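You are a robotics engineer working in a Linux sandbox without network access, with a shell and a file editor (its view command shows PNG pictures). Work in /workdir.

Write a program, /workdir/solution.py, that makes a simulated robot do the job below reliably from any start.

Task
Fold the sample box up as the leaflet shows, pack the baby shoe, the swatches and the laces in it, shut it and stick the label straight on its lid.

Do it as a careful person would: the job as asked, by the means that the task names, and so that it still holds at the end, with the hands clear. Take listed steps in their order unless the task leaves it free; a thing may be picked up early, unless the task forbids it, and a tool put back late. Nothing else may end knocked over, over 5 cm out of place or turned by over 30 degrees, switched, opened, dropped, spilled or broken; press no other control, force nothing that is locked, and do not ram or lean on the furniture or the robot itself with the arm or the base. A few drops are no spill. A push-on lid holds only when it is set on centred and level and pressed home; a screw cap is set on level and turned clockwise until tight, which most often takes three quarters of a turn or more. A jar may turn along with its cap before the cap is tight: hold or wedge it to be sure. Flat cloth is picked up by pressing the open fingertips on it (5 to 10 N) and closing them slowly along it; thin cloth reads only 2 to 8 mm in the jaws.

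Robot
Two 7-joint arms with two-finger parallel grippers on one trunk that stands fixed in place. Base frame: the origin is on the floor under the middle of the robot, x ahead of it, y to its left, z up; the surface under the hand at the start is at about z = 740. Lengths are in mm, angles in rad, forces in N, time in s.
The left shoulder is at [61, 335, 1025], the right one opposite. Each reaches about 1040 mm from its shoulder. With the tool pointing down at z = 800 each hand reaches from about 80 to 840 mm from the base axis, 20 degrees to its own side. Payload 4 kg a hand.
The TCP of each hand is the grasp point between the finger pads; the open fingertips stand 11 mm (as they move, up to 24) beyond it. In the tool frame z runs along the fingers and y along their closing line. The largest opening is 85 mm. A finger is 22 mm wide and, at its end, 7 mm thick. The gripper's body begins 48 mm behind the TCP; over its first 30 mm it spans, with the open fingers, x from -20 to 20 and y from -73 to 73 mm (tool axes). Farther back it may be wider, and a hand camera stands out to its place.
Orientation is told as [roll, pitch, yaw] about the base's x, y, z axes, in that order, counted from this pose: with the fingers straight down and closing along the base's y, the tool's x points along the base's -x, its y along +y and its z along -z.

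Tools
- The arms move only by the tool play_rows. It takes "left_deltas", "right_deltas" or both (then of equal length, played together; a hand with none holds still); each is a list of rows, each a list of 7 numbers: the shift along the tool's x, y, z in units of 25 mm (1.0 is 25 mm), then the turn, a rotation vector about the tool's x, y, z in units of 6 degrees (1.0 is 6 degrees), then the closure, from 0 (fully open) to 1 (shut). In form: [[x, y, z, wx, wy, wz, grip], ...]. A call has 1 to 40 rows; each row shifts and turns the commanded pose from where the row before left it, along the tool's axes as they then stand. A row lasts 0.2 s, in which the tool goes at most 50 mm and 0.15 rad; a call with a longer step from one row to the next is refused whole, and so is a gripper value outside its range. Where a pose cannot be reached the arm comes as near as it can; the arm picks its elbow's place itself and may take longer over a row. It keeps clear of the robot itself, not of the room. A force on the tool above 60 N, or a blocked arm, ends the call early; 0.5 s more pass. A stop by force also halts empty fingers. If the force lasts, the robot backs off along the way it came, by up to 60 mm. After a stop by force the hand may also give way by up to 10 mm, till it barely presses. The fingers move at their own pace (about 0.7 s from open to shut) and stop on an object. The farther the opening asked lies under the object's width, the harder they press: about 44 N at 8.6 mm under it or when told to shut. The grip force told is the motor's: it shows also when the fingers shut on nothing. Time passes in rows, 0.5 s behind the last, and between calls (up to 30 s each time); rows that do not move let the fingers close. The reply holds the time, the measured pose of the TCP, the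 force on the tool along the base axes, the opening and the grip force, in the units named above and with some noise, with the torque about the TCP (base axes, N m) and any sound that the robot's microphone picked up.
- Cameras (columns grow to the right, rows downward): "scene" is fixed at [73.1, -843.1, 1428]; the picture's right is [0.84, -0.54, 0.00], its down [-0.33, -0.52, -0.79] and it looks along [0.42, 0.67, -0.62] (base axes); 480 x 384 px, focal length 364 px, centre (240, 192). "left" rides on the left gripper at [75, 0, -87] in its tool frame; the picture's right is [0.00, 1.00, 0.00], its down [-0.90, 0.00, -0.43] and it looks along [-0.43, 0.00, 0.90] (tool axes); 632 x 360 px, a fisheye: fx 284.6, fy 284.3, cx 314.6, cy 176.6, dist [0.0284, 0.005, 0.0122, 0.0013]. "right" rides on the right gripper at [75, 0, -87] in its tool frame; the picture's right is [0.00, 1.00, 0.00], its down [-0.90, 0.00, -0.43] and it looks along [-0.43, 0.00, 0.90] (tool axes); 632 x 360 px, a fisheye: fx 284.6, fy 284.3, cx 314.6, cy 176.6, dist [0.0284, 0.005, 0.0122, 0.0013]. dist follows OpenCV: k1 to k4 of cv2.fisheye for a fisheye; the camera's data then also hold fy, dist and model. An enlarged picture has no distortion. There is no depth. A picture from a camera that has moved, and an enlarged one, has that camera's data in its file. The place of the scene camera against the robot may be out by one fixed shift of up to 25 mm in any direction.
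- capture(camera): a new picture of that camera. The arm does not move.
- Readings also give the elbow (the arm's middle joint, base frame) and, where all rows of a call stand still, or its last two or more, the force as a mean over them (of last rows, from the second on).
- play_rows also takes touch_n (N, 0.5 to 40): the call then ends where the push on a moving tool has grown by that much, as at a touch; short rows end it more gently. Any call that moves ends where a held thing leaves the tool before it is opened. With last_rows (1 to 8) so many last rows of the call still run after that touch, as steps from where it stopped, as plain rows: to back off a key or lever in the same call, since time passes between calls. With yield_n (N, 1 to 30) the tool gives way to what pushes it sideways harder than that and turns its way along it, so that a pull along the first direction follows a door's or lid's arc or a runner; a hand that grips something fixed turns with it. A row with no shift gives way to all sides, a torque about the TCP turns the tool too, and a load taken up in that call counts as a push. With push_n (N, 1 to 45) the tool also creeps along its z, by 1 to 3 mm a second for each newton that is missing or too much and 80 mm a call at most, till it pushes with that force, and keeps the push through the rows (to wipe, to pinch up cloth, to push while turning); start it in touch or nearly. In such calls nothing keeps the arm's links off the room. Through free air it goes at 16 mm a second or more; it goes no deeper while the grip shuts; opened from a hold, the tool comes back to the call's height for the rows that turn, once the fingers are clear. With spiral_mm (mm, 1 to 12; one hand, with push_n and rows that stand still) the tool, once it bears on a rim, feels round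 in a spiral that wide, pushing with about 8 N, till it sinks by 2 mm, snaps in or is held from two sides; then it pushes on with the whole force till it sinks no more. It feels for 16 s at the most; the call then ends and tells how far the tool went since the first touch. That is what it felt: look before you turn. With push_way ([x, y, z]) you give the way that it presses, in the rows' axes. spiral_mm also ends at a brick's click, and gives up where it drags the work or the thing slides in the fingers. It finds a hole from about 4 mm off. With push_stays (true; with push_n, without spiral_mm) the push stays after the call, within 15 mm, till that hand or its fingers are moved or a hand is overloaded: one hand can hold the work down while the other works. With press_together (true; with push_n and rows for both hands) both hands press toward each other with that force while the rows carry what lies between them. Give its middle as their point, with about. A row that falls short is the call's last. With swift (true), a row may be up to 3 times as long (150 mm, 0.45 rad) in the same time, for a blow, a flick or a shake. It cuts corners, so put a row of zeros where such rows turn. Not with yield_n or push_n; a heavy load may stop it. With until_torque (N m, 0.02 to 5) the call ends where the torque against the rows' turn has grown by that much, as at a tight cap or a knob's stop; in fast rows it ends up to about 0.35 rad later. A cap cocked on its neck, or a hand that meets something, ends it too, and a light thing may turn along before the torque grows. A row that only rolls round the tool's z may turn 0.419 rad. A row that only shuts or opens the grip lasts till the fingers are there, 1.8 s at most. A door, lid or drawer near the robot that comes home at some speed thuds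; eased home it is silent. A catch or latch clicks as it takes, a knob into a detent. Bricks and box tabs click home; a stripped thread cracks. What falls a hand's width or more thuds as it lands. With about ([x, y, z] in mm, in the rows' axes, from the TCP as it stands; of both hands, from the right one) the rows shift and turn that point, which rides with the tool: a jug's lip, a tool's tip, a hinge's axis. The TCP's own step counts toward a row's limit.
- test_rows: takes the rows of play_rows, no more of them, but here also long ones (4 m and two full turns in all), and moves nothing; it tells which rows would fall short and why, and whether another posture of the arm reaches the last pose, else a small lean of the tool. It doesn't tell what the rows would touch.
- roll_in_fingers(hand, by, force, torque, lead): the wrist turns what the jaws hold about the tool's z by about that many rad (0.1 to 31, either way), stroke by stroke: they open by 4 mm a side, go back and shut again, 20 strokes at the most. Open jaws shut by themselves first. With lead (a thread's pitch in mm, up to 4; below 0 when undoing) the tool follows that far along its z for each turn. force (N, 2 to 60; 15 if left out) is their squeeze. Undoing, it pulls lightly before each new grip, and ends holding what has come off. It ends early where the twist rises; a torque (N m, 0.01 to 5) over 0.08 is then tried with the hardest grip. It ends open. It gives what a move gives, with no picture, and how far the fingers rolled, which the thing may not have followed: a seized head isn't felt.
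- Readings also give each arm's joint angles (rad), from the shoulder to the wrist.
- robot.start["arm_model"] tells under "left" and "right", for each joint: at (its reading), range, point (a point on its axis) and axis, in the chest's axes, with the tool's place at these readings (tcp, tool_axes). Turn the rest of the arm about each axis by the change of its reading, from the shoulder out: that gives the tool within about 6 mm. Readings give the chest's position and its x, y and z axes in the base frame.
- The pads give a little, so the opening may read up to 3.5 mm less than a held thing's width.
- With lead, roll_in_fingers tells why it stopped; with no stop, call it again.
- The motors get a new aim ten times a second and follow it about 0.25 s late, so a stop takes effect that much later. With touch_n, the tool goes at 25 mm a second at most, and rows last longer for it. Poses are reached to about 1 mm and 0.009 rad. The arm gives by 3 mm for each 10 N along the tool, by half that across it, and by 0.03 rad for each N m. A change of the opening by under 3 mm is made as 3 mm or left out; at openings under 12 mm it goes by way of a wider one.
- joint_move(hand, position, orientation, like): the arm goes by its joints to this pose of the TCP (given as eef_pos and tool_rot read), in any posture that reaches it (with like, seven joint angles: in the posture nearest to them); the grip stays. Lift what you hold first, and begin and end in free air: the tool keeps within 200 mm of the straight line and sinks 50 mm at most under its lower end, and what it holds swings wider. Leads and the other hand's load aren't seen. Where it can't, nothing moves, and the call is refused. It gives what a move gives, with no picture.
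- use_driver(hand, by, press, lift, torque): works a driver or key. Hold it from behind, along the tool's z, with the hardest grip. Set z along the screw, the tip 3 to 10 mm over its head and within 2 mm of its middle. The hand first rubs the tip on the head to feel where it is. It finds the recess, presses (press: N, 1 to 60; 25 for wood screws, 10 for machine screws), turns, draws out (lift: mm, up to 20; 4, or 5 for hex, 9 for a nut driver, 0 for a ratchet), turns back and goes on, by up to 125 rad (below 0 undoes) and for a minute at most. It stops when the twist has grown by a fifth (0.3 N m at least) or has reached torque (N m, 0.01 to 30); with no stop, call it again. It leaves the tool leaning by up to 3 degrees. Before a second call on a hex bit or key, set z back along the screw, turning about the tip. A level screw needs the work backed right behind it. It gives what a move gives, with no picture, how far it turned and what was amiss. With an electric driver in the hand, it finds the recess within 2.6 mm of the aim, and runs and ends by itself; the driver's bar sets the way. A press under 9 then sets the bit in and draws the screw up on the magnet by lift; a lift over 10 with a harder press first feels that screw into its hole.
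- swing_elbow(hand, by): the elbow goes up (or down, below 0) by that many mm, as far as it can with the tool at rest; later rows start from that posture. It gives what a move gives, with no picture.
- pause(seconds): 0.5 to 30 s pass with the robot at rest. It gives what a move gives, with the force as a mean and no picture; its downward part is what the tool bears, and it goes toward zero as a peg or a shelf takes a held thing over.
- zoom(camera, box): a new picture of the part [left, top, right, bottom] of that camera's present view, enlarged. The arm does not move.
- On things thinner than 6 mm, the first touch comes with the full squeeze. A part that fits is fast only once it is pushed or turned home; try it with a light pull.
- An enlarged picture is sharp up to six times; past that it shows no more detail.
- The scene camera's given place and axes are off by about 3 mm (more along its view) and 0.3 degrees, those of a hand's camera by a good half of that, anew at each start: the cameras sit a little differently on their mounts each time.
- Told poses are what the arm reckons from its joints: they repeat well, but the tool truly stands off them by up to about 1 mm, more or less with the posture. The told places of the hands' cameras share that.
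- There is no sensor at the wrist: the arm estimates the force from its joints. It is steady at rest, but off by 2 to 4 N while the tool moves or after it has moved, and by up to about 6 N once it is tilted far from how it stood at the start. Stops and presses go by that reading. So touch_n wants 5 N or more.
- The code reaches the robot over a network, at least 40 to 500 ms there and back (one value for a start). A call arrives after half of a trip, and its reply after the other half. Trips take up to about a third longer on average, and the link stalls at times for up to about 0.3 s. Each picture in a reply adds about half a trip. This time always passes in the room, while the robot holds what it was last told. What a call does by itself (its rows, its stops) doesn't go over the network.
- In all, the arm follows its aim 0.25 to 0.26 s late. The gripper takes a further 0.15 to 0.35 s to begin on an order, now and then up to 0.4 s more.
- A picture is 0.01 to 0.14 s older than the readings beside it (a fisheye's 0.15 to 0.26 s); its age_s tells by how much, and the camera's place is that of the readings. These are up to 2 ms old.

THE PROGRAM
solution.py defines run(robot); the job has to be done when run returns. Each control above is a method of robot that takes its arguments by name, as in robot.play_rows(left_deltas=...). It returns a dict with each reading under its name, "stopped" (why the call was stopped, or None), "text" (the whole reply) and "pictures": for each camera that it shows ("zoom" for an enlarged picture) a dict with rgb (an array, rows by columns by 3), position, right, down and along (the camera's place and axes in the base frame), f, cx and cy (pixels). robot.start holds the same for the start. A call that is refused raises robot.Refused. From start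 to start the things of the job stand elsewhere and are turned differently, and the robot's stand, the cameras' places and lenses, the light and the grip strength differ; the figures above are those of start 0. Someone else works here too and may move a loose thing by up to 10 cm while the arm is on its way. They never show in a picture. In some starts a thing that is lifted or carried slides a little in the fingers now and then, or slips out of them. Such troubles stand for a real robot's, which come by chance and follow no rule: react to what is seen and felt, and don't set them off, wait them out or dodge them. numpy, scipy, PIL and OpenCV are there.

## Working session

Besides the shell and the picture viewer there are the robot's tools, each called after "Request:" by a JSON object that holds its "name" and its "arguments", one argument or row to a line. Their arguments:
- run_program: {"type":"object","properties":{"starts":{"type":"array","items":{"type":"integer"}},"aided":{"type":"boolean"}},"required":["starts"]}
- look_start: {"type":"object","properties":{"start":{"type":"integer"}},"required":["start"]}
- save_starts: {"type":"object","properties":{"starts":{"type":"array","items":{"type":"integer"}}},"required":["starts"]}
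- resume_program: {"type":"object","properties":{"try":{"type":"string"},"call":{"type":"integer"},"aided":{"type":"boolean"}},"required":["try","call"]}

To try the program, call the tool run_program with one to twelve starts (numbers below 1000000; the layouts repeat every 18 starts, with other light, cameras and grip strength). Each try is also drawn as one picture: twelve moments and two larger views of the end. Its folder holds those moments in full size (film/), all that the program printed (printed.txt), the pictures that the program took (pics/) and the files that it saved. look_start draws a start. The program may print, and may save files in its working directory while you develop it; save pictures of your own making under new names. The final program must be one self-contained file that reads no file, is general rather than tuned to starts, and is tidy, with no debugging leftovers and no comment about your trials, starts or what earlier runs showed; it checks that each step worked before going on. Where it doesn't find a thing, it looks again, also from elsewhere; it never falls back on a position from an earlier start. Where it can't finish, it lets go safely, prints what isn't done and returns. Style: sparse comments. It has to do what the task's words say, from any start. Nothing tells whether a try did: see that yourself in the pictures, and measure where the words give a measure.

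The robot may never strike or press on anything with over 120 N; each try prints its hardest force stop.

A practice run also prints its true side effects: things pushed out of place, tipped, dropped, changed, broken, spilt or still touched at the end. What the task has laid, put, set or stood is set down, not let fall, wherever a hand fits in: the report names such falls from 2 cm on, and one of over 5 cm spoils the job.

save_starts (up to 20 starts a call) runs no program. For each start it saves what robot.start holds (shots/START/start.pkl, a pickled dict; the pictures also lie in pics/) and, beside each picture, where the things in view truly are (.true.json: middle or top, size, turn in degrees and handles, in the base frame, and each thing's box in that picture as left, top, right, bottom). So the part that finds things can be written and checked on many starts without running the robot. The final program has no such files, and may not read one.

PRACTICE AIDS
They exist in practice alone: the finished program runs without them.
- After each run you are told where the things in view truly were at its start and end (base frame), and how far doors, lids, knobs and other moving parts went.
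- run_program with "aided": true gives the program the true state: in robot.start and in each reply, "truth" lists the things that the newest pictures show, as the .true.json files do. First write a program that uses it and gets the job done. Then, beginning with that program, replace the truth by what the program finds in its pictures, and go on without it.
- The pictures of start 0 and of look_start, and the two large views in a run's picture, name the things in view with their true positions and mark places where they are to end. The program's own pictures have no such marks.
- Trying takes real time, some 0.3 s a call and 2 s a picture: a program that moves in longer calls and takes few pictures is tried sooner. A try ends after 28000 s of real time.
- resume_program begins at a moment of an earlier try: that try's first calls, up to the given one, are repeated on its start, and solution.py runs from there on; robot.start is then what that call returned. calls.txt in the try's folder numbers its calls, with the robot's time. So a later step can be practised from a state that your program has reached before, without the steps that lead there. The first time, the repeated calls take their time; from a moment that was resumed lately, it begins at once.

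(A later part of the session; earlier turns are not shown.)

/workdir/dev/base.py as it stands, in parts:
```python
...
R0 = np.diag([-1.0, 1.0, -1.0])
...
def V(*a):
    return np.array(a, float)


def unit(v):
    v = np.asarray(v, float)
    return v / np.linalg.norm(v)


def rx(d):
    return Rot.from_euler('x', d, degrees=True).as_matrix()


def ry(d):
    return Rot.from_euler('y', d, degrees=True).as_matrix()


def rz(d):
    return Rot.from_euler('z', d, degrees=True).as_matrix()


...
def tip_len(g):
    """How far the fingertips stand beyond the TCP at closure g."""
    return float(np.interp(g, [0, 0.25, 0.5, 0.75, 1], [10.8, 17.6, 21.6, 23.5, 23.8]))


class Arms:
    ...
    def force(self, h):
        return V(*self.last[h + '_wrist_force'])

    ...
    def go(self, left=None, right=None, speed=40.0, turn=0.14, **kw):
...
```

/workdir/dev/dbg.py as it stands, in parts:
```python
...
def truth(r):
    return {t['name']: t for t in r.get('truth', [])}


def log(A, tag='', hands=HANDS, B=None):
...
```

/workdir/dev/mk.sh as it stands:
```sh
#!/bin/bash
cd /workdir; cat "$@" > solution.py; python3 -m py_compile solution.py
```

Request:
{"name": "run_program", "arguments": {
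  "starts": [10],
  "aided": true
}}

```text
start 10: the program ran to its end; ended at 80 s after 48 calls; force stops 0; side effects: sample box is still touched; picture: runs/011_start10/film.png
truly, at the start (base frame, mm): sample box middle [495.0, 68.0, 741.0], turned -116.0 degrees; baby shoe middle [697.0, -179.0, 762.0], turned 101.0 degrees; sample box inside top [498.0, 67.0, 743.0], turned -116.0 degrees; swatches middle [521.0, -162.0, 748.0], turned 102.0 degrees; laces middle [463.0, 332.0, 749.0], turned -10.0 degrees; label middle [657.0, 386.0, 815.0], turned -115.0 degrees; sample box right wall top middle [423.0, -80.0, 741.0], turned to 0.0 degrees (shut 90.0, open 0.0); sample box right inner wall middle [407.0, -113.0, 741.0], turned to 0.0 degrees (shut 90.0, open 0.0); sample box right outer wall middle [439.0, -47.0, 741.0], turned to 0.0 degrees (shut 90.0, open 0.0); sample box right back ear middle [530.0, -81.0, 741.0], turned to 0.0 degrees (shut 90.0, open 0.0); sample box right front ear middle [356.0, 3.0, 741.0], turned to -0.0 degrees (shut 90.0, open 0.0); sample box left front ear middle [459.0, 217.0, 741.0], turned to -0.0 degrees (shut 90.0, open 0.0); sample box right lid wing middle [624.0, -113.0, 741.0], turned to 0.0 degrees (shut 90.0, open 0.0); sample box back wall middle [583.0, 26.0, 741.0], turned to -0.0 degrees (shut 90.0, open 0.0); sample box left inner wall middle [583.0, 250.0, 741.0], turned to 0.0 degrees (shut 90.0, open 0.0); sample box left wall top middle [567.0, 217.0, 741.0], turned to 0.0 degrees (shut 90.0, open 0.0)
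truly, at the end (base frame, mm): sample box middle [500.0, 63.0, 741.0], turned -112.0 degrees; baby shoe middle [697.0, -179.0, 762.0], turned 101.0 degrees; sample box inside top [504.0, 62.0, 743.0], turned -112.0 degrees; swatches middle [521.0, -162.0, 748.0], turned 102.0 degrees; laces middle [463.0, 332.0, 749.0], turned -10.0 degrees; label middle [657.0, 386.0, 815.0], turned -115.0 degrees; sample box left outer wall middle [549.0, 181.0, 742.0], turned to 0.2 degrees (shut 90.0, open 0.0); sample box right front ear middle [381.0, -16.0, 770.0], turned to -0.0 degrees (shut 90.0, open 0.0); sample box left back ear middle [635.0, 137.0, 742.0], turned to 0.1 degrees (shut 90.0, open 0.0); sample box front wall middle [425.0, 94.0, 771.0], turned to 59.5 degrees (shut 90.0, open 0.0); sample box back wall middle [591.0, 26.0, 741.0], turned to 0.0 degrees (shut 90.0, open 0.0); sample box left wall top middle [563.0, 216.0, 742.0], turned to -0.0 degrees (shut 90.0, open 0.0); sample box left front ear middle [471.0, 204.0, 770.0], turned to 0.0 degrees (shut 90.0, open 0.0); sample box left inner wall middle [577.0, 250.0, 742.0], turned to -0.0 degrees (shut 90.0, open 0.0); sample box right outer wall middle [452.0, -55.0, 742.0], turned to 0.0 degrees (shut 90.0, open 0.0); sample box left lid wing middle [722.0, 89.0, 742.0], turned to 0.0 degrees (shut 90.0, open 0.0)
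truly, parts that move: sample box right wall top turns from 90 (shut) to 0 (open) degrees: 0 at the start, 0 to 0 on the way, -0 at the end; sample box right inner wall turns from 90 (shut) to 0 (open) degrees: 0 at the start, 0 to 0 on the way, 0 at the end; sample box right outer wall turns from 90 (shut) to 0 (open) degrees: 0 at the start, 0 to 0 on the way, 0 at the end; sample box right back ear turns from 90 (shut) to 0 (open) degrees: 0 at the start, 0 to 0 on the way, 0 at the end; sample box right front ear turns from 90 (shut) to 0 (open) degrees: -0 at the start, -0 to -0 on the way, -0 at the end; sample box left front ear turns from 90 (shut) to 0 (open) degrees: -0 at the start, -0 to -0 on the way, 0 at the end; sample box right lid wing turns from 90 (shut) to 0 (open) degrees: 0 at the start, 0 to 0 on the way, 0 at the end; sample box back wall turns from 90 (shut) to 0 (open) degrees: -0 at the start, -0 to 1.4 on the way, 0 at the end
[[-1.31132424e-16 -6.42787610e-01  7.66044443e-01]
 [-1.00000000e+00  2.42855412e-16  3.98543470e-17]
 [-1.70096036e-16 -7.66044443e-01 -6.42787610e-01]]
under t9 l[36.1 67.2 24.4] f[-3 2 17] w0 r[-150.1 -81.2 4.2] f[-3 0 0] w0 box496,68,741,-25/0 
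a20 t12 r[-143.0 -81.2 29.0] f[-2 -3 -4] w0 box498,66,743,-25/1 F14 B1
a30 t14 r[-139.8 -81.4 38.5] f[-3 -3 -2] w0 box498,66,743,-24/1 F21 B1
 back20 t15 r[-141.9 -80.7 30.1] f[-0 -2 -1] w0 box498,66,742,-25/0 F18
rel t17 r[-145.3 -80.7 10.6] f[1 0 2] w0 box498,66,741,-25/0 F2
a50 t21 r[-126.8 -81.7 55.0] f[-3 -3 -3] w0 box499,65,742,-24/0 F41 B0
a60 t22 r[-118.3 -81.4 61.7] f[-3 -2 -3] w0 box499,65,742,-24/0 F51
 back50 t24 r[-125.2 -80.7 54.8] f[-0 -1 -1] w0 box499,65,741,-24/0 F43
rel t28 r[-144.5 -80.5 21.0] f[0 -1 -0] w0 box499,65,741,-24/0 F23
a80 t33 r[-100.0 -80.5 69.8] f[-4 -1 1] w0 box500,63,741,-23/0 F67
a90 t34 r[-90.0 -79.8 71.7] f[-5 0 3] w0 box500,63,741,-23/0 F76
 back80 t36 r[-99.0 -80.4 68.8] f[-2 0 -0] w0 box500,63,741,-23/0 F68
rel t41 r[-137.6 -80.7 38.8] f[1 0 1] w0 box500,63,741,-23/0 F36
a100 t46 r[-79.5 -79.9 70.9] f[-4 1 2] w0 box500,63,741,-22/0 F86
a110 t48 r[-69.9 -80.3 68.3] f[-2 -0 1] w0 box500,63,741,-22/0 F95
 back100 t49 r[-78.1 -80.7 68.9] f[-2 -0 -2] w0 box501,63,741,-22/0 F86
rel t55 r[-125.5 -80.7 54.9] f[0 1 -1] w0 box500,63,741,-22/0 F47
a120 t59 r[-60.3 -80.0 64.6] f[-3 -0 1] w0 box500,63,741,-22/0 F105
a130 t61 r[-51.4 -79.7 58.4] f[-3 -0 3] w0 box500,63,741,-22/0 F117
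 back120 t62 r[-60.1 -81.3 62.5] f[-3 -1 -1] w0 box501,63,741,-22/0 F106
rel t69 r[-116.9 -80.6 61.8] f[1 -0 -0] w0 box500,63,741,-22/0 F60
rel t80 r[-117.2 -80.5 61.9] f[1 0 -0] w0 box500,63,741,-22/0 F60
```

```bash
cd /workdir; cat > dev/e2.py <<'EOF'


def support(R, n, g=1.0):
    """Offset from the TCP of the fingertip's foremost point along n (middle of a flat or edge)."""
    d = R.T @ n
    s = lambda x: float(np.clip(x / 0.05, -1, 1))
    return R @ V(11 * s(d[0]), (6.5 + 42.5 * (1 - g)) * s(d[1]), tip_len(g))


def run(robot):
    A = Arms(robot)
    def frame():
        b = truth(A.last)['sample box']
        return V(*b['centre'][:2], 740), rz(b['yaw'] + 90)
    c, Rb = B = frame()
    W = lambda u, v, w: c + Rb @ V(u, v, w)
    RL = Rb @ ry(0) @ rx(-10) @ R0
    RL = Rb @ rx(-15) @ rz(-90) @ R0
    tip = lambda p, R, o=(0, 0): p - R @ V(o[0], o[1], 23.8)
    cs = lambda a: (math.cos(math.radians(a)), math.sin(math.radians(a)))
    def ang(n='front wall'):
        return truth(A.last).get('sample box ' + n, {}).get('now', 0)
    RL = Rb @ rx(-30) @ R0
    def at(a, r=56, v=-75, lean=None):
        lean = np.interp(a, [0, 50, 100, 130], [50, 50, 15, 10]) if lean is None else lean
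        R = Rb @ ry(-lean) @ rz(90) @ R0
        co, si = cs(a)
        n = V(si, 0, co)
        return (W(-64 - r * co - 1.4 * si, v, 1.4 + r * si - 1.4 * co) - support(R, Rb @ n), R, 1)
    p, R, _ = at(0, 76, -80)
    A.go(left=[(tip(W(40, 55, 60), RL), RL, 1)], right=[(p + V(0, 0, 60), R, 1)])
    A.go(left=[(tip(W(40, 55, 8), RL), RL, 1)], right=[at(-4, 76, -80)])
    A.go(left=[(tip(W(40, 55, -9), RL), RL, 1)], speed=4)
    robot.capture(camera='right')
    A.go(right=[at(-6, 62, -80)], speed=4)
    def fold(lo, top, wait=0):
        A.go(right=[at(a) for a in np.linspace(lo, top, 2 + int(top - lo) // 15)], speed=12)
        if wait: A.last = robot.pause(seconds=wait)
        log(A, 'a%d' % top, ['right'], B=B)
        lo = max(-3, top * 0.5 - 15)
        A.go(right=[at(a) for a in np.linspace(top, lo, 2 + int(top - lo) // 15)], speed=12)
        print('   ->', ang())
        return lo
    lo = -3
    for top, wait in [(15, 0), (25, 0), (35, 0), (95, 0), (95, 0), (95, 8), (150, 0), (165, 0), (177, 0), (177, 5)]:
        lo = fold(lo, top, wait)
        if ang() < 0.1 and top > 30: return
    robot.capture(camera='right')
    # reverse
    RR = Rb @ R0
    A.go(right=[(tip(W(-100, -60, 85), RR), RR), (tip(W(-40, -60, 85), RR), RR), (tip(W(-40, -60, 45), RR), RR)], speed=15)
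    for u in (-65, -80, -95):
        A.go(right=[(tip(W(u, -60, 40), RR), RR)], speed=8)
        a = ang()
        A.go(right=[(tip(W(-40, -60, 40), RR), RR)], speed=12)
        print('reverse', a, '->', ang())
EOF
dev/mk.sh dev/base.py dev/dbg.py dev/e2.py
```

```text
(no output)
```

Request:
{"name": "run_program", "arguments": {
  "starts": [10],
  "aided": true
}}

```text
start 10: the program ran to its end; ended at 98 s after 35 calls; force stops 0; side effects: sample box is still touched; sample box front is still touched; picture: runs/012_start10/film.png
truly, at the start (base frame, mm): sample box middle [495.0, 68.0, 741.0], turned -116.0 degrees; baby shoe middle [697.0, -179.0, 762.0], turned 101.0 degrees; sample box inside top [498.0, 67.0, 743.0], turned -116.0 degrees; swatches middle [521.0, -162.0, 748.0], turned 102.0 degrees; laces middle [463.0, 332.0, 749.0], turned -10.0 degrees; label middle [657.0, 386.0, 815.0], turned -115.0 degrees; sample box right wall top middle [423.0, -80.0, 741.0], turned to 0.0 degrees (shut 90.0, open 0.0); sample box right inner wall middle [407.0, -113.0, 741.0], turned to 0.0 degrees (shut 90.0, open 0.0); sample box right outer wall middle [439.0, -47.0, 741.0], turned to 0.0 degrees (shut 90.0, open 0.0); sample box right back ear middle [530.0, -81.0, 741.0], turned to 0.0 degrees (shut 90.0, open 0.0); sample box right front ear middle [356.0, 3.0, 741.0], turned to -0.0 degrees (shut 90.0, open 0.0); sample box left front ear middle [459.0, 217.0, 741.0], turned to -0.0 degrees (shut 90.0, open 0.0); sample box right lid wing middle [624.0, -113.0, 741.0], turned to 0.0 degrees (shut 90.0, open 0.0); sample box back wall middle [583.0, 26.0, 741.0], turned to -0.0 degrees (shut 90.0, open 0.0); sample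 box left inner wall middle [583.0, 250.0, 741.0], turned to 0.0 degrees (shut 90.0, open 0.0); sample box left wall top middle [567.0, 217.0, 741.0], turned to 0.0 degrees (shut 90.0, open 0.0)
truly, at the end (base frame, mm): sample box middle [506.0, 62.0, 741.0], turned -111.0 degrees; baby shoe middle [697.0, -179.0, 762.0], turned 101.0 degrees; sample box inside top [510.0, 61.0, 743.0], turned -111.0 degrees; swatches middle [527.0, -164.0, 748.0], turned 102.0 degrees; laces middle [463.0, 332.0, 749.0], turned -10.0 degrees; label middle [657.0, 386.0, 815.0], turned -115.0 degrees; sample box right front ear middle [404.0, -17.0, 780.0], turned to -43.1 degrees (shut 90.0, open 0.0); sample box front wall middle [460.0, 80.0, 772.0], turned to 116.5 degrees (shut 90.0, open 0.0); sample box left outer wall middle [551.0, 182.0, 742.0], turned to 0.4 degrees (shut 90.0, open 0.0); sample box left back ear middle [639.0, 139.0, 742.0], turned to 0.3 degrees (shut 90.0, open 0.0); sample box back wall middle [598.0, 28.0, 742.0], turned to 0.0 degrees (shut 90.0, open 0.0); sample box left wall top middle [565.0, 217.0, 742.0], turned to 0.0 degrees (shut 90.0, open 0.0); sample box right outer wall middle [461.0, -57.0, 742.0], turned to 0.6 degrees (shut 90.0, open 0.0); sample box left front ear middle [483.0, 190.0, 780.0], turned to -43.2 degrees (shut 90.0, open 0.0); sample box right wall top middle [448.0, -92.0, 742.0], turned to -0.2 degrees (shut 90.0, open 0.0); sample box left inner wall middle [578.0, 251.0, 742.0], turned to 0.0 degrees (shut 90.0, open 0.0)
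truly, parts that move: sample box right wall top turns from 90 (shut) to 0 (open) degrees: 0 at the start, -0.2 to 0 on the way, -0.2 at the end; sample box right inner wall turns from 90 (shut) to 0 (open) degrees: 0 at the start, -0.2 to 0 on the way, -0.2 at the end; sample box right outer wall turns from 90 (shut) to 0 (open) degrees: 0 at the start, 0 to 0.7 on the way, 0.6 at the end; sample box right back ear turns from 90 (shut) to 0 (open) degrees: 0 at the start, 0 to 0 on the way, 0 at the end; sample box right front ear turns from 90 (shut) to 0 (open) degrees: -0 at the start, -77.1 to -0 on the way, -43.1 at the end; sample box left front ear turns from 90 (shut) to 0 (open) degrees: -0 at the start, -77.1 to -0 on the way, -43.2 at the end; sample box right lid wing turns from 90 (shut) to 0 (open) degrees: 0 at the start, 0 to 0 on the way, 0 at the end; sample box back wall turns from 90 (shut) to 0 (open) degrees: -0 at the start, -0 to 0.6 on the way, 0 at the end
a15 t9 r[-142.3 -76.5 23.7] f[-2 -1 -3] w0 box499,66,742,-25/0 F12
   -> -0.0
a25 t12 r[-140.0 -76.8 31.5] f[-4 -3 -3] w0 box500,66,742,-24/1 F18 B1
   -> -0.0
a35 t16 r[-135.1 -76.3 41.1] f[-3 -2 -4] w0 box500,65,742,-24/0 F27
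   -> 3.8
a95 t21 r[-76.7 -74.2 83.6] f[-4 -3 11] w0 box501,63,741,-23/0 F81
   -> 39.8
a95 t28 r[-77.5 -72.9 83.5] f[-2 0 8] w0 box501,63,741,-23/0 F81
   -> 41.9
a95 t42 r[-76.7 -73.0 83.7] f[-4 -0 8] w0 box501,63,741,-23/0 F81
   -> 46.1
a150 t50 r[-27.8 -74.2 56.3] f[-2 -1 7] w0 box501,63,741,-23/0 F137 LFe-3 RFe-3
   -> 70.5
a165 t58 r[-23.5 -74.1 50.4] f[-6 -6 21] w0 box501,63,741,-23/0 F145 LFe-20 RFe-20
   -> 78.5
a177 t66 r[-13.1 -71.8 43.3] f[-10 -2 21] w0 box505,63,741,-21/0 F157 LFe-59 RFe-59 LO1 RO0
   -> 85.9
a177 t79 r[-14.8 -73.5 38.2] f[-12 -3 18] w0 box506,62,741,-21/0 F161 LFe-77 RFe-77 RO1
   -> 95.2
reverse 82.2 -> 111.1
reverse 95.2 -> 116.5
reverse 95.2 -> 116.5
```

```bash
cd /workdir; cat > dev/e4.py <<'EOF'


def axis_rot(k, d):
    return Rot.from_rotvec(unit(k) * math.radians(d)).as_matrix()


def run(robot):
    A = Arms(robot)
    Z = V(0, 0, 1)
    def frame():
        b = truth(A.last)['sample box']
        return V(*b['centre'][:2], 740), rz(b['yaw'] + 90)
    c, Rb = B = frame()
    W = lambda u, v, w: c + Rb @ V(u, v, w)
    cs = lambda a: (math.cos(math.radians(a)), math.sin(math.radians(a)))
    def see(h, n):
        for cam in (h, 'scene', 'left' if h == 'right' else 'right'):
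            if 'sample box ' + n in truth(robot.capture(camera=cam)):
                return
        print('not listed', n)
    def one_hand(h, name, hinge, e, L, yaw, press, s=14):
        c, Rb = B = frame()
        H = c + Rb @ V(*hinge, 0); e = Rb @ V(*e, 0)
        k = np.cross(e, Z)
        R1 = Rb @ rz(yaw) @ R0
        def pose(lean, w, sink, shift=0):
            R = axis_rot(k, lean) @ R1
            g = 1 - w / 85
            ey = axis_rot(k, lean) @ e
            heel = H - e * (s + 6.5 - shift) + Z * (2.8 - sink)
            return (heel + ey * (6.5 + w / 2) - R[:, 2] * tip_len(g), R, g)
        p, R, g = pose(-1.8, 85, 0)
        A.go(**{h: [(p + Z * 70, R, 0)]})
        see(h, name)
        A.go(**{h: [(p + Z * 4, R, 0)]}, speed=20)
        A.go(**{h: [pose(-1.8, 85, press * 0.4)]}, speed=4)
        log(A, 'down', [h], B=B)
        A.go(**{h: [pose(-1.8, L + s - 2.5, press * 0.4)] * 4}, speed=4)
        log(A, 'pinch', [h], B=B)
        print('  ff', A.last[h + '_finger_force'])
        for seg in ((4, 8, 12), (18, 24, 30), (40, 50, 60)):
            way = []
            for a in seg:
                x, z = s + L * cs(a)[0], L * cs(a)[1] - 2.8
                way.append(pose(math.degrees(math.atan2(z, x)), math.hypot(x, z) - 2.5 - a / 20, press * 0.4))
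            A.go(**{h: way}, speed=10, turn=0.07)
            log(A, 'a%d' % a, [h], B=B)
        p, R, g = A.aim[h] + (A.grip[h],)
        A.go(**{h: [(p + Z * 8, R, 0)] * 5 + [(p + Z * 90, R, 0)]}, speed=20)
        log(A, 'rel', [h], B=B)
        A.go(**{h: [(p + Z * 200, R1, 0)]})
    def hold(h, u, v, R, g, n, bias):
        p = W(u, v, 2.8) - R[:, 2] * tip_len(g)
        A.go(**{h: [(p + Z * 60, R, g), (p + Z * 6, R, g)]})
        A.go(**{h: [(p - Z * n * 0.4, R, g)]}, speed=5)
        for _ in range(2):
            f = A.force(h)
            d = (f - Rb @ V(*bias, 0)) * V(0.4, 0.4, 0)
            A.go(**{h: [(A.aim[h][0] + d,), (None,), (None,)]}, speed=5)
            log(A, 'hold', [h], B=B)
    def two_hand(h, name, hinge, e, L, yaw, pre, angs, turnf=0.0):
        c, Rb = B = frame()
        H = c + Rb @ V(*hinge, 1.4); e = Rb @ V(*e, 0)
        k = np.cross(e, Z)
        R1 = Rb @ rz(yaw) @ R0
        def pose(a, r, dz=0):
            Q = axis_rot(k, a); T = axis_rot(k, a * turnf)
            R = T @ R1
            return (H + Q @ (e * r - Z * (1.4 - dz)) + T @ e * 6.5 - R[:, 2] * 23.8, R, 1)
        p, R, g = pose(0, L + 6)
        A.go(**{h: [(p + Z * 60, R, 1), (p + Z * 5, R, 1)]})
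        see(h, name)
        A.go(**{h: [pose(0, L + 6, -0.4), pose(0, L - pre(0), -0.4)]}, speed=3)
        log(A, 'push', B=B)
        for seg in angs:
            A.go(**{h: [pose(a, L - pre(a)) for a in seg]}, speed=8)
            log(A, 'a%d' % seg[-1], [h], B=B)
        p = A.aim[h][0]
        A.go(**{h: [(p + Z * 20,), (p + Z * 60,)]}, speed=20)
        log(A, 'rel', [h], B=B)
    x = int(c[0])
    if x == 467:
        one_hand('right', 'front wall', (-64, -40), (-1, 0), 67.5, 90, 20)
        one_hand('right', 'tuck flap', (256, 0), (1, 0), 62, 90, 20)
    elif x == 499:
        hold('left', 30, 30, Rb @ rz(0) @ R0, 0.3, 35, (6, 0))
        two_hand('right', 'front wall', (-64, -40), (-1, 0), 67.5, 90, lambda a: 9, [(3, 6, 10, 15), (22, 30, 38), (46, 54, 62), (70, 78)])
    elif x == 439:
        hold('right', 0, -20, Rb @ rz(90) @ R0, 0.2, 25, (0, -3))
        two_hand('left', 'left outer wall', (0, 93.3), (0, 1), 141, 0, lambda a: 4 + a * 0.06, [(2, 4, 7, 10), (15, 20, 25), (30, 35, 40), (46, 52, 60)])
EOF
dev/mk.sh dev/base.py dev/dbg.py dev/e4.py
```

```text
(no output)
```

Request:
{"name": "run_program", "arguments": {
  "starts": [1,14,16],
  "aided": true
}}

```text
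start 1: the program ran to its end; ended at 35 s after 22 calls; force stops 0; side effects: none; picture: runs/013_start1/film.png
truly, at the start (base frame, mm): sample box middle [467.0, 71.0, 741.0], turned -92.0 degrees; baby shoe middle [435.0, -240.0, 762.0], turned 10.0 degrees; sample box inside top [471.0, 71.0, 743.0], turned -92.0 degrees; swatches middle [554.0, -245.0, 748.0], turned -8.0 degrees; laces middle [346.0, 261.0, 749.0], turned 169.0 degrees; label middle [607.0, 314.0, 815.0], turned -95.0 degrees; sample box right inner wall middle [459.0, -131.0, 741.0], turned to 0.0 degrees (shut 90.0, open 0.0); sample box right wall top middle [461.0, -94.0, 741.0], turned to 0.0 degrees (shut 90.0, open 0.0); sample box right outer wall middle [462.0, -57.0, 741.0], turned to 0.0 degrees (shut 90.0, open 0.0); sample box right back ear middle [559.0, -51.0, 741.0], turned to 0.0 degrees (shut 90.0, open 0.0); sample box left inner wall middle [474.0, 272.0, 741.0], turned to 0.0 degrees (shut 90.0, open 0.0); sample box left wall top middle [473.0, 235.0, 741.0], turned to 0.0 degrees (shut 90.0, open 0.0); sample box left outer wall middle [472.0, 198.0, 741.0], turned to 0.0 degrees (shut 90.0, open 0.0); sample box right lid wing middle [658.0, -44.0, 741.0], turned to 0.0 degrees (shut 90.0, open 0.0); sample box right front ear middle [366.0, -44.0, 741.0], turned to -0.0 degrees (shut 90.0, open 0.0); label feeder middle [644.0, 311.0, 777.0], turned -95.0 degrees
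truly, at the end (base frame, mm): sample box middle [458.0, 69.0, 742.0], turned -92.0 degrees; baby shoe middle [435.0, -240.0, 762.0], turned 10.0 degrees; sample box inside top [462.0, 69.0, 743.0], turned -92.0 degrees; swatches middle [554.0, -245.0, 748.0], turned -8.0 degrees; laces middle [346.0, 261.0, 749.0], turned 169.0 degrees; label middle [607.0, 314.0, 815.0], turned -95.0 degrees; sample box left inner wall middle [466.0, 270.0, 742.0], turned to -0.0 degrees (shut 90.0, open 0.0); sample box left wall top middle [465.0, 233.0, 742.0], turned to -0.0 degrees (shut 90.0, open 0.0); sample box left outer wall middle [463.0, 196.0, 742.0], turned to 0.0 degrees (shut 90.0, open 0.0); label feeder middle [644.0, 311.0, 777.0], turned -95.0 degrees; sample box left back ear middle [559.0, 183.0, 742.0], turned to 0.1 degrees (shut 90.0, open 0.0); sample box left front ear middle [366.0, 192.0, 742.0], turned to 0.0 degrees (shut 90.0, open 0.0); sample box front wall middle [360.0, 73.0, 742.0], turned to 0.1 degrees (shut 90.0, open 0.0); sample box right outer wall middle [452.0, -59.0, 742.0], turned to 0.0 degrees (shut 90.0, open 0.0); sample box back wall middle [556.0, 64.0, 742.0], turned to -0.0 degrees (shut 90.0, open 0.0); sample box right front ear middle [356.0, -46.0, 742.0], turned to 0.0 degrees (shut 90.0, open 0.0)
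truly, parts that move: sample box right inner wall turns from 90 (shut) to 0 (open) degrees: 0 at the start, 0 to 0 on the way, -0 at the end; sample box right wall top turns from 90 (shut) to 0 (open) degrees: 0 at the start, 0 to 0 on the way, -0 at the end; sample box right outer wall turns from 90 (shut) to 0 (open) degrees: 0 at the start, 0 to 0.1 on the way, 0 at the end; sample box right back ear turns from 90 (shut) to 0 (open) degrees: 0 at the start, 0 to 0 on the way, 0 at the end; sample box left inner wall turns from 90 (shut) to 0 (open) degrees: 0 at the start, 0 to 0 on the way, -0 at the end; sample box left wall top turns from 90 (shut) to 0 (open) degrees: 0 at the start, 0 to 0 on the way, -0 at the end; sample box left outer wall turns from 90 (shut) to 0 (open) degrees: 0 at the start, 0 to 0.2 on the way, 0 at the end; sample box right lid wing turns from 90 (shut) to 0 (open) degrees: 0 at the start, 0 to 0 on the way, 0 at the end
down t6 r[-92.8 -40.5 12.1] f[-3 -6 18] w86 box467,71,741,-2/0 
pinch t7 r[-91.3 -39.6 13.7] f[-5 -6 16] w82 box467,71,741,-2/0 
  ff 10.0
a12 t9 r[-84.0 -38.8 20.2] f[-1 -2 4] w78 box469,72,741,-2/0  STOP:stopped in row 3 (right hand): the held thing left the tool; the commanded pose  |stopped in row 3 (right hand): the held thing left the tool; the commanded pose is now the measured 
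a30 t11 r[-79.4 -40.4 25.4] f[2 1 6] w76 box464,71,742,-2/0 
a60 t13 r[-84.6 -42.8 30.6] f[1 -0 3] w69 box458,69,741,-2/0 
rel t16 r[-119.1 -40.9 112.6] f[1 -1 -1] w85 box458,69,742,-2/0 
not listed tuck flap
down t23 r[102.5 -22.8 133.3] f[-3 -2 -0] w85 box458,69,742,-2/0 
pinch t24 r[95.7 -22.3 134.2] f[0 -3 1] w74 box458,69,742,-2/0 
  ff 0.1
a12 t26 r[90.2 -22.3 140.3] f[-2 -1 -1] w74 box458,69,742,-2/0 
a30 t28 r[77.5 -21.6 145.7] f[-1 -3 -2] w71 box458,69,742,-2/0 
a60 t30 r[55.4 -21.6 146.2] f[-1 -2 -3] w64 box458,69,742,-2/0 
rel t33 r[20.3 -19.7 229.0] f[-1 -2 -4] w85 box458,69,742,-2/0

start 14: the program ran to its end; ended at 22 s after 12 calls; force stops 0; side effects: sample box is still touched; picture: runs/013_start14/film.png
truly, at the start (base frame, mm): sample box middle [499.0, 31.0, 741.0], turned -87.0 degrees; baby shoe middle [430.0, -272.0, 762.0], turned 92.0 degrees; sample box inside top [503.0, 31.0, 743.0], turned -87.0 degrees; swatches middle [657.0, -300.0, 748.0], turned 6.0 degrees; laces middle [415.0, 345.0, 749.0], turned -164.0 degrees; label middle [535.0, 404.0, 815.0], turned -80.0 degrees; sample box left inner wall middle [487.0, 232.0, 741.0], turned to 0.0 degrees (shut 90.0, open 0.0); label feeder middle [571.0, 410.0, 777.0], turned -80.0 degrees; sample box left wall top middle [489.0, 195.0, 741.0], turned to 0.0 degrees (shut 90.0, open 0.0); sample box right inner wall middle [511.0, -171.0, 741.0], turned to 0.0 degrees (shut 90.0, open 0.0); sample box right wall top middle [509.0, -134.0, 741.0], turned to 0.0 degrees (shut 90.0, open 0.0); sample box right outer wall middle [506.0, -97.0, 741.0], turned to 0.0 degrees (shut 90.0, open 0.0); sample box left outer wall middle [491.0, 158.0, 741.0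], turned to 0.0 degrees (shut 90.0, open 0.0); sample box left back ear middle [588.0, 155.0, 741.0], turned to 0.0 degrees (shut 90.0, open 0.0); sample box right back ear middle [602.0, -82.0, 741.0], turned to 0.0 degrees (shut 90.0, open 0.0); sample box right front ear middle [409.0, -94.0, 741.0], turned to -0.0 degrees (shut 90.0, open 0.0)
truly, at the end (base frame, mm): sample box middle [501.0, 30.0, 741.0], turned -86.0 degrees; baby shoe middle [430.0, -272.0, 762.0], turned 92.0 degrees; sample box inside top [505.0, 30.0, 743.0], turned -86.0 degrees; swatches middle [657.0, -300.0, 748.0], turned 6.0 degrees; laces middle [415.0, 345.0, 749.0], turned -164.0 degrees; label middle [535.0, 404.0, 815.0], turned -80.0 degrees; sample box back wall middle [598.0, 37.0, 741.0], turned to 0.0 degrees (shut 90.0, open 0.0); sample box left outer wall middle [491.0, 157.0, 741.0], turned to 0.0 degrees (shut 90.0, open 0.0); sample box left back ear middle [588.0, 155.0, 742.0], turned to 0.0 degrees (shut 90.0, open 0.0); sample box front wall middle [409.0, 23.0, 760.0], turned to 34.0 degrees (shut 90.0, open 0.0); sample box left wall top middle [488.0, 194.0, 742.0], turned to -0.0 degrees (shut 90.0, open 0.0); sample box right front ear middle [418.0, -95.0, 760.0], turned to 0.0 degrees (shut 90.0, open 0.0); sample box left front ear middle [401.0, 142.0, 760.0], turned to 0.0 degrees (shut 90.0, open 0.0); sample box right outer wall middle [510.0, -97.0, 742.0], turned to 0.1 degrees (shut 90.0, open 0.0); sample box right back ear middle [606.0, -81.0, 742.0], turned to 0.0 degrees (shut 90.0, open 0.0); sample box lid middle [694.0, 44.0, 742.0], turned to -0.0 degrees (shut 90.0, open 0.0)
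truly, parts that move: sample box left inner wall turns from 90 (shut) to 0 (open) degrees: 0 at the start, 0 to 0 on the way, -0 at the end; sample box left wall top turns from 90 (shut) to 0 (open) degrees: 0 at the start, 0 to 0 on the way, -0 at the end; sample box right inner wall turns from 90 (shut) to 0 (open) degrees: 0 at the start, 0 to 0 on the way, 0 at the end; sample box right wall top turns from 90 (shut) to 0 (open) degrees: 0 at the start, 0 to 0 on the way, 0 at the end; sample box right outer wall turns from 90 (shut) to 0 (open) degrees: 0 at the start, 0 to 0.1 on the way, 0.1 at the end; sample box left outer wall turns from 90 (shut) to 0 (open) degrees: 0 at the start, 0 to 0 on the way, 0 at the end; sample box left back ear turns from 90 (shut) to 0 (open) degrees: 0 at the start, 0 to 0 on the way, 0 at the end; sample box right back ear turns from 90 (shut) to 0 (open) degrees: 0 at the start, 0 to 0 on the way, 0 at the end
hold t6 l[29.7 29.8 20.8] f[2 1 21] w62 box499,30,741,3/0 
hold t8 l[29.7 29.9 20.7] f[3 1 22] w62 box499,30,741,3/0 
push t14 l[29.7 31.0 20.8] f[4 1 22] w62 r[-136.3 -39.8 24.0] f[-11 -2 5] w0 box499,30,741,3/0 
a15 t15 r[-133.3 -41.4 36.1] f[-9 -3 -2] w0 box500,30,741,4/0 F10
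a38 t17 r[-123.9 -41.5 59.3] f[-11 -5 1] w0 box500,30,741,4/0 F32
a62 t19 r[-104.0 -41.0 79.6] f[-10 -5 10] w0 box501,30,741,4/0 F56
a78 t21 r[-86.7 -40.6 88.3] f[-7 -5 13] w0 box501,30,741,4/0 F73
rel t22 r[-84.3 -40.6 142.0] f[2 0 -1] w0 box501,30,741,4/0 F34

start 16: the program ran to its end; ended at 24 s after 12 calls; force stops 0; side effects: sample box is still touched; picture: runs/013_start16/film.png
truly, at the start (base frame, mm): sample box middle [439.0, 88.0, 741.0], turned -99.0 degrees; baby shoe middle [424.0, -257.0, 762.0], turned 57.0 degrees; sample box inside top [443.0, 87.0, 743.0], turned -99.0 degrees; swatches middle [594.0, -205.0, 748.0], turned -57.0 degrees; laces middle [503.0, 417.0, 749.0], turned -94.0 degrees; label middle [643.0, 293.0, 815.0], turned -97.0 degrees; sample box left inner wall middle [472.0, 287.0, 741.0], turned to 0.0 degrees (shut 90.0, open 0.0); label feeder middle [679.0, 289.0, 777.0], turned -97.0 degrees; sample box left wall top middle [466.0, 251.0, 741.0], turned to 0.0 degrees (shut 90.0, open 0.0); sample box right back ear middle [515.0, -45.0, 741.0], turned to 0.0 degrees (shut 90.0, open 0.0); sample box left outer wall middle [460.0, 214.0, 741.0], turned to 0.0 degrees (shut 90.0, open 0.0); sample box left back ear middle [554.0, 189.0, 741.0], turned to 0.0 degrees (shut 90.0, open 0.0); sample box right inner wall middle [406.0, -111.0, 741.0], turned to 0.0 degrees (shut 90.0, open 0.0); sample box right lid wing middle [614.0, -50.0, 741.0], turned to 0.0 degrees (shut 90.0, open 0.0); sample box right wall top middle [412.0, -75.0, 741.0], turned to 0.0 degrees (shut 90.0, open 0.0); sample box right outer wall middle [418.0, -38.0, 741.0], turned to 0.0 degrees (shut 90.0, open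 0.0)
truly, at the end (base frame, mm): sample box middle [440.0, 88.0, 741.0], turned -99.0 degrees; baby shoe middle [424.0, -257.0, 762.0], turned 57.0 degrees; sample box inside top [444.0, 88.0, 743.0], turned -99.0 degrees; swatches middle [594.0, -205.0, 748.0], turned -57.0 degrees; laces middle [503.0, 417.0, 749.0], turned -94.0 degrees; sample box front wall middle [343.0, 104.0, 741.0], turned to 0.0 degrees (shut 90.0, open 0.0); sample box back wall middle [536.0, 72.0, 741.0], turned to 0.0 degrees (shut 90.0, open 0.0); sample box right outer wall middle [419.0, -38.0, 741.0], turned to 0.0 degrees (shut 90.0, open 0.0); sample box right front ear middle [325.0, -13.0, 742.0], turned to 0.0 degrees (shut 90.0, open 0.0); sample box right back ear middle [515.0, -45.0, 742.0], turned to 0.0 degrees (shut 90.0, open 0.0); sample box right wall top middle [413.0, -74.0, 742.0], turned to -0.0 degrees (shut 90.0, open 0.0); sample box left outer wall middle [460.0, 214.0, 742.0], turned to 0.2 degrees (shut 90.0, open 0.0); sample box left front ear middle [364.0, 221.0, 742.0], turned to 0.0 degrees (shut 90.0, open 0.0); sample box left back ear middle [554.0, 190.0, 742.0], turned to 0.0 degrees (shut 90.0, open 0.0); sample box right inner wall middle [407.0, -111.0, 742.0], turned to -0.0 degrees (shut 90.0, open 0.0); sample box left wall top middle [467.0, 251.0, 742.0], turned to -0.3 degrees (shut 90.0, open 0.0)
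truly, parts that move: sample box left inner wall turns from 90 (shut) to 0 (open) degrees: 0 at the start, -0.1 to 11.3 on the way, -0.1 at the end; sample box left wall top turns from 90 (shut) to 0 (open) degrees: 0 at the start, -0.3 to 12 on the way, -0.3 at the end; sample box right back ear turns from 90 (shut) to 0 (open) degrees: 0 at the start, 0 to 0 on the way, 0 at the end; sample box left outer wall turns from 90 (shut) to 0 (open) degrees: 0 at the start, 0 to 12.9 on the way, 0.2 at the end; sample box left back ear turns from 90 (shut) to 0 (open) degrees: 0 at the start, 0 to 0 on the way, 0 at the end; sample box right inner wall turns from 90 (shut) to 0 (open) degrees: 0 at the start, 0 to 0 on the way, -0 at the end; sample box right lid wing turns from 90 (shut) to 0 (open) degrees: 0 at the start, 0 to 0 on the way, 0 at the end; sample box right wall top turns from 90 (shut) to 0 (open) degrees: 0 at the start, 0 to 0 on the way, -0 at the end
hold t7 r[-0.1 -19.6 18.9] f[1 -1 16] w68 box440,88,741,-9/0 
hold t9 r[0.1 -19.5 18.9] f[0 -3 16] w68 box440,88,741,-9/0 
push t14 l[-0.4 239.4 23.9] f[1 5 3] w0 r[-0.9 -19.6 18.9] f[0 -2 16] w68 box440,88,741,-9/0 
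a10 t16 l[-0.4 236.4 47.7] f[1 6 -0] w0 box440,88,741,-9/0 LO4 LT6 LI6
a25 t18 l[-0.4 224.4 80.9] f[2 4 -0] w0 box440,88,741,-9/0 LO13 LT12 LI11
a40 t20 l[0.0 203.8 110.7] f[1 1 -1] w0 box440,88,741,-9/0 
a60 t22 l[-0.3 167.4 140.6] f[0 1 -1] w0 box440,88,741,-9/0 
rel t24 l[-0.5 167.5 200.4] f[2 -0 -2] w0 box440,88,741,-9/0
```

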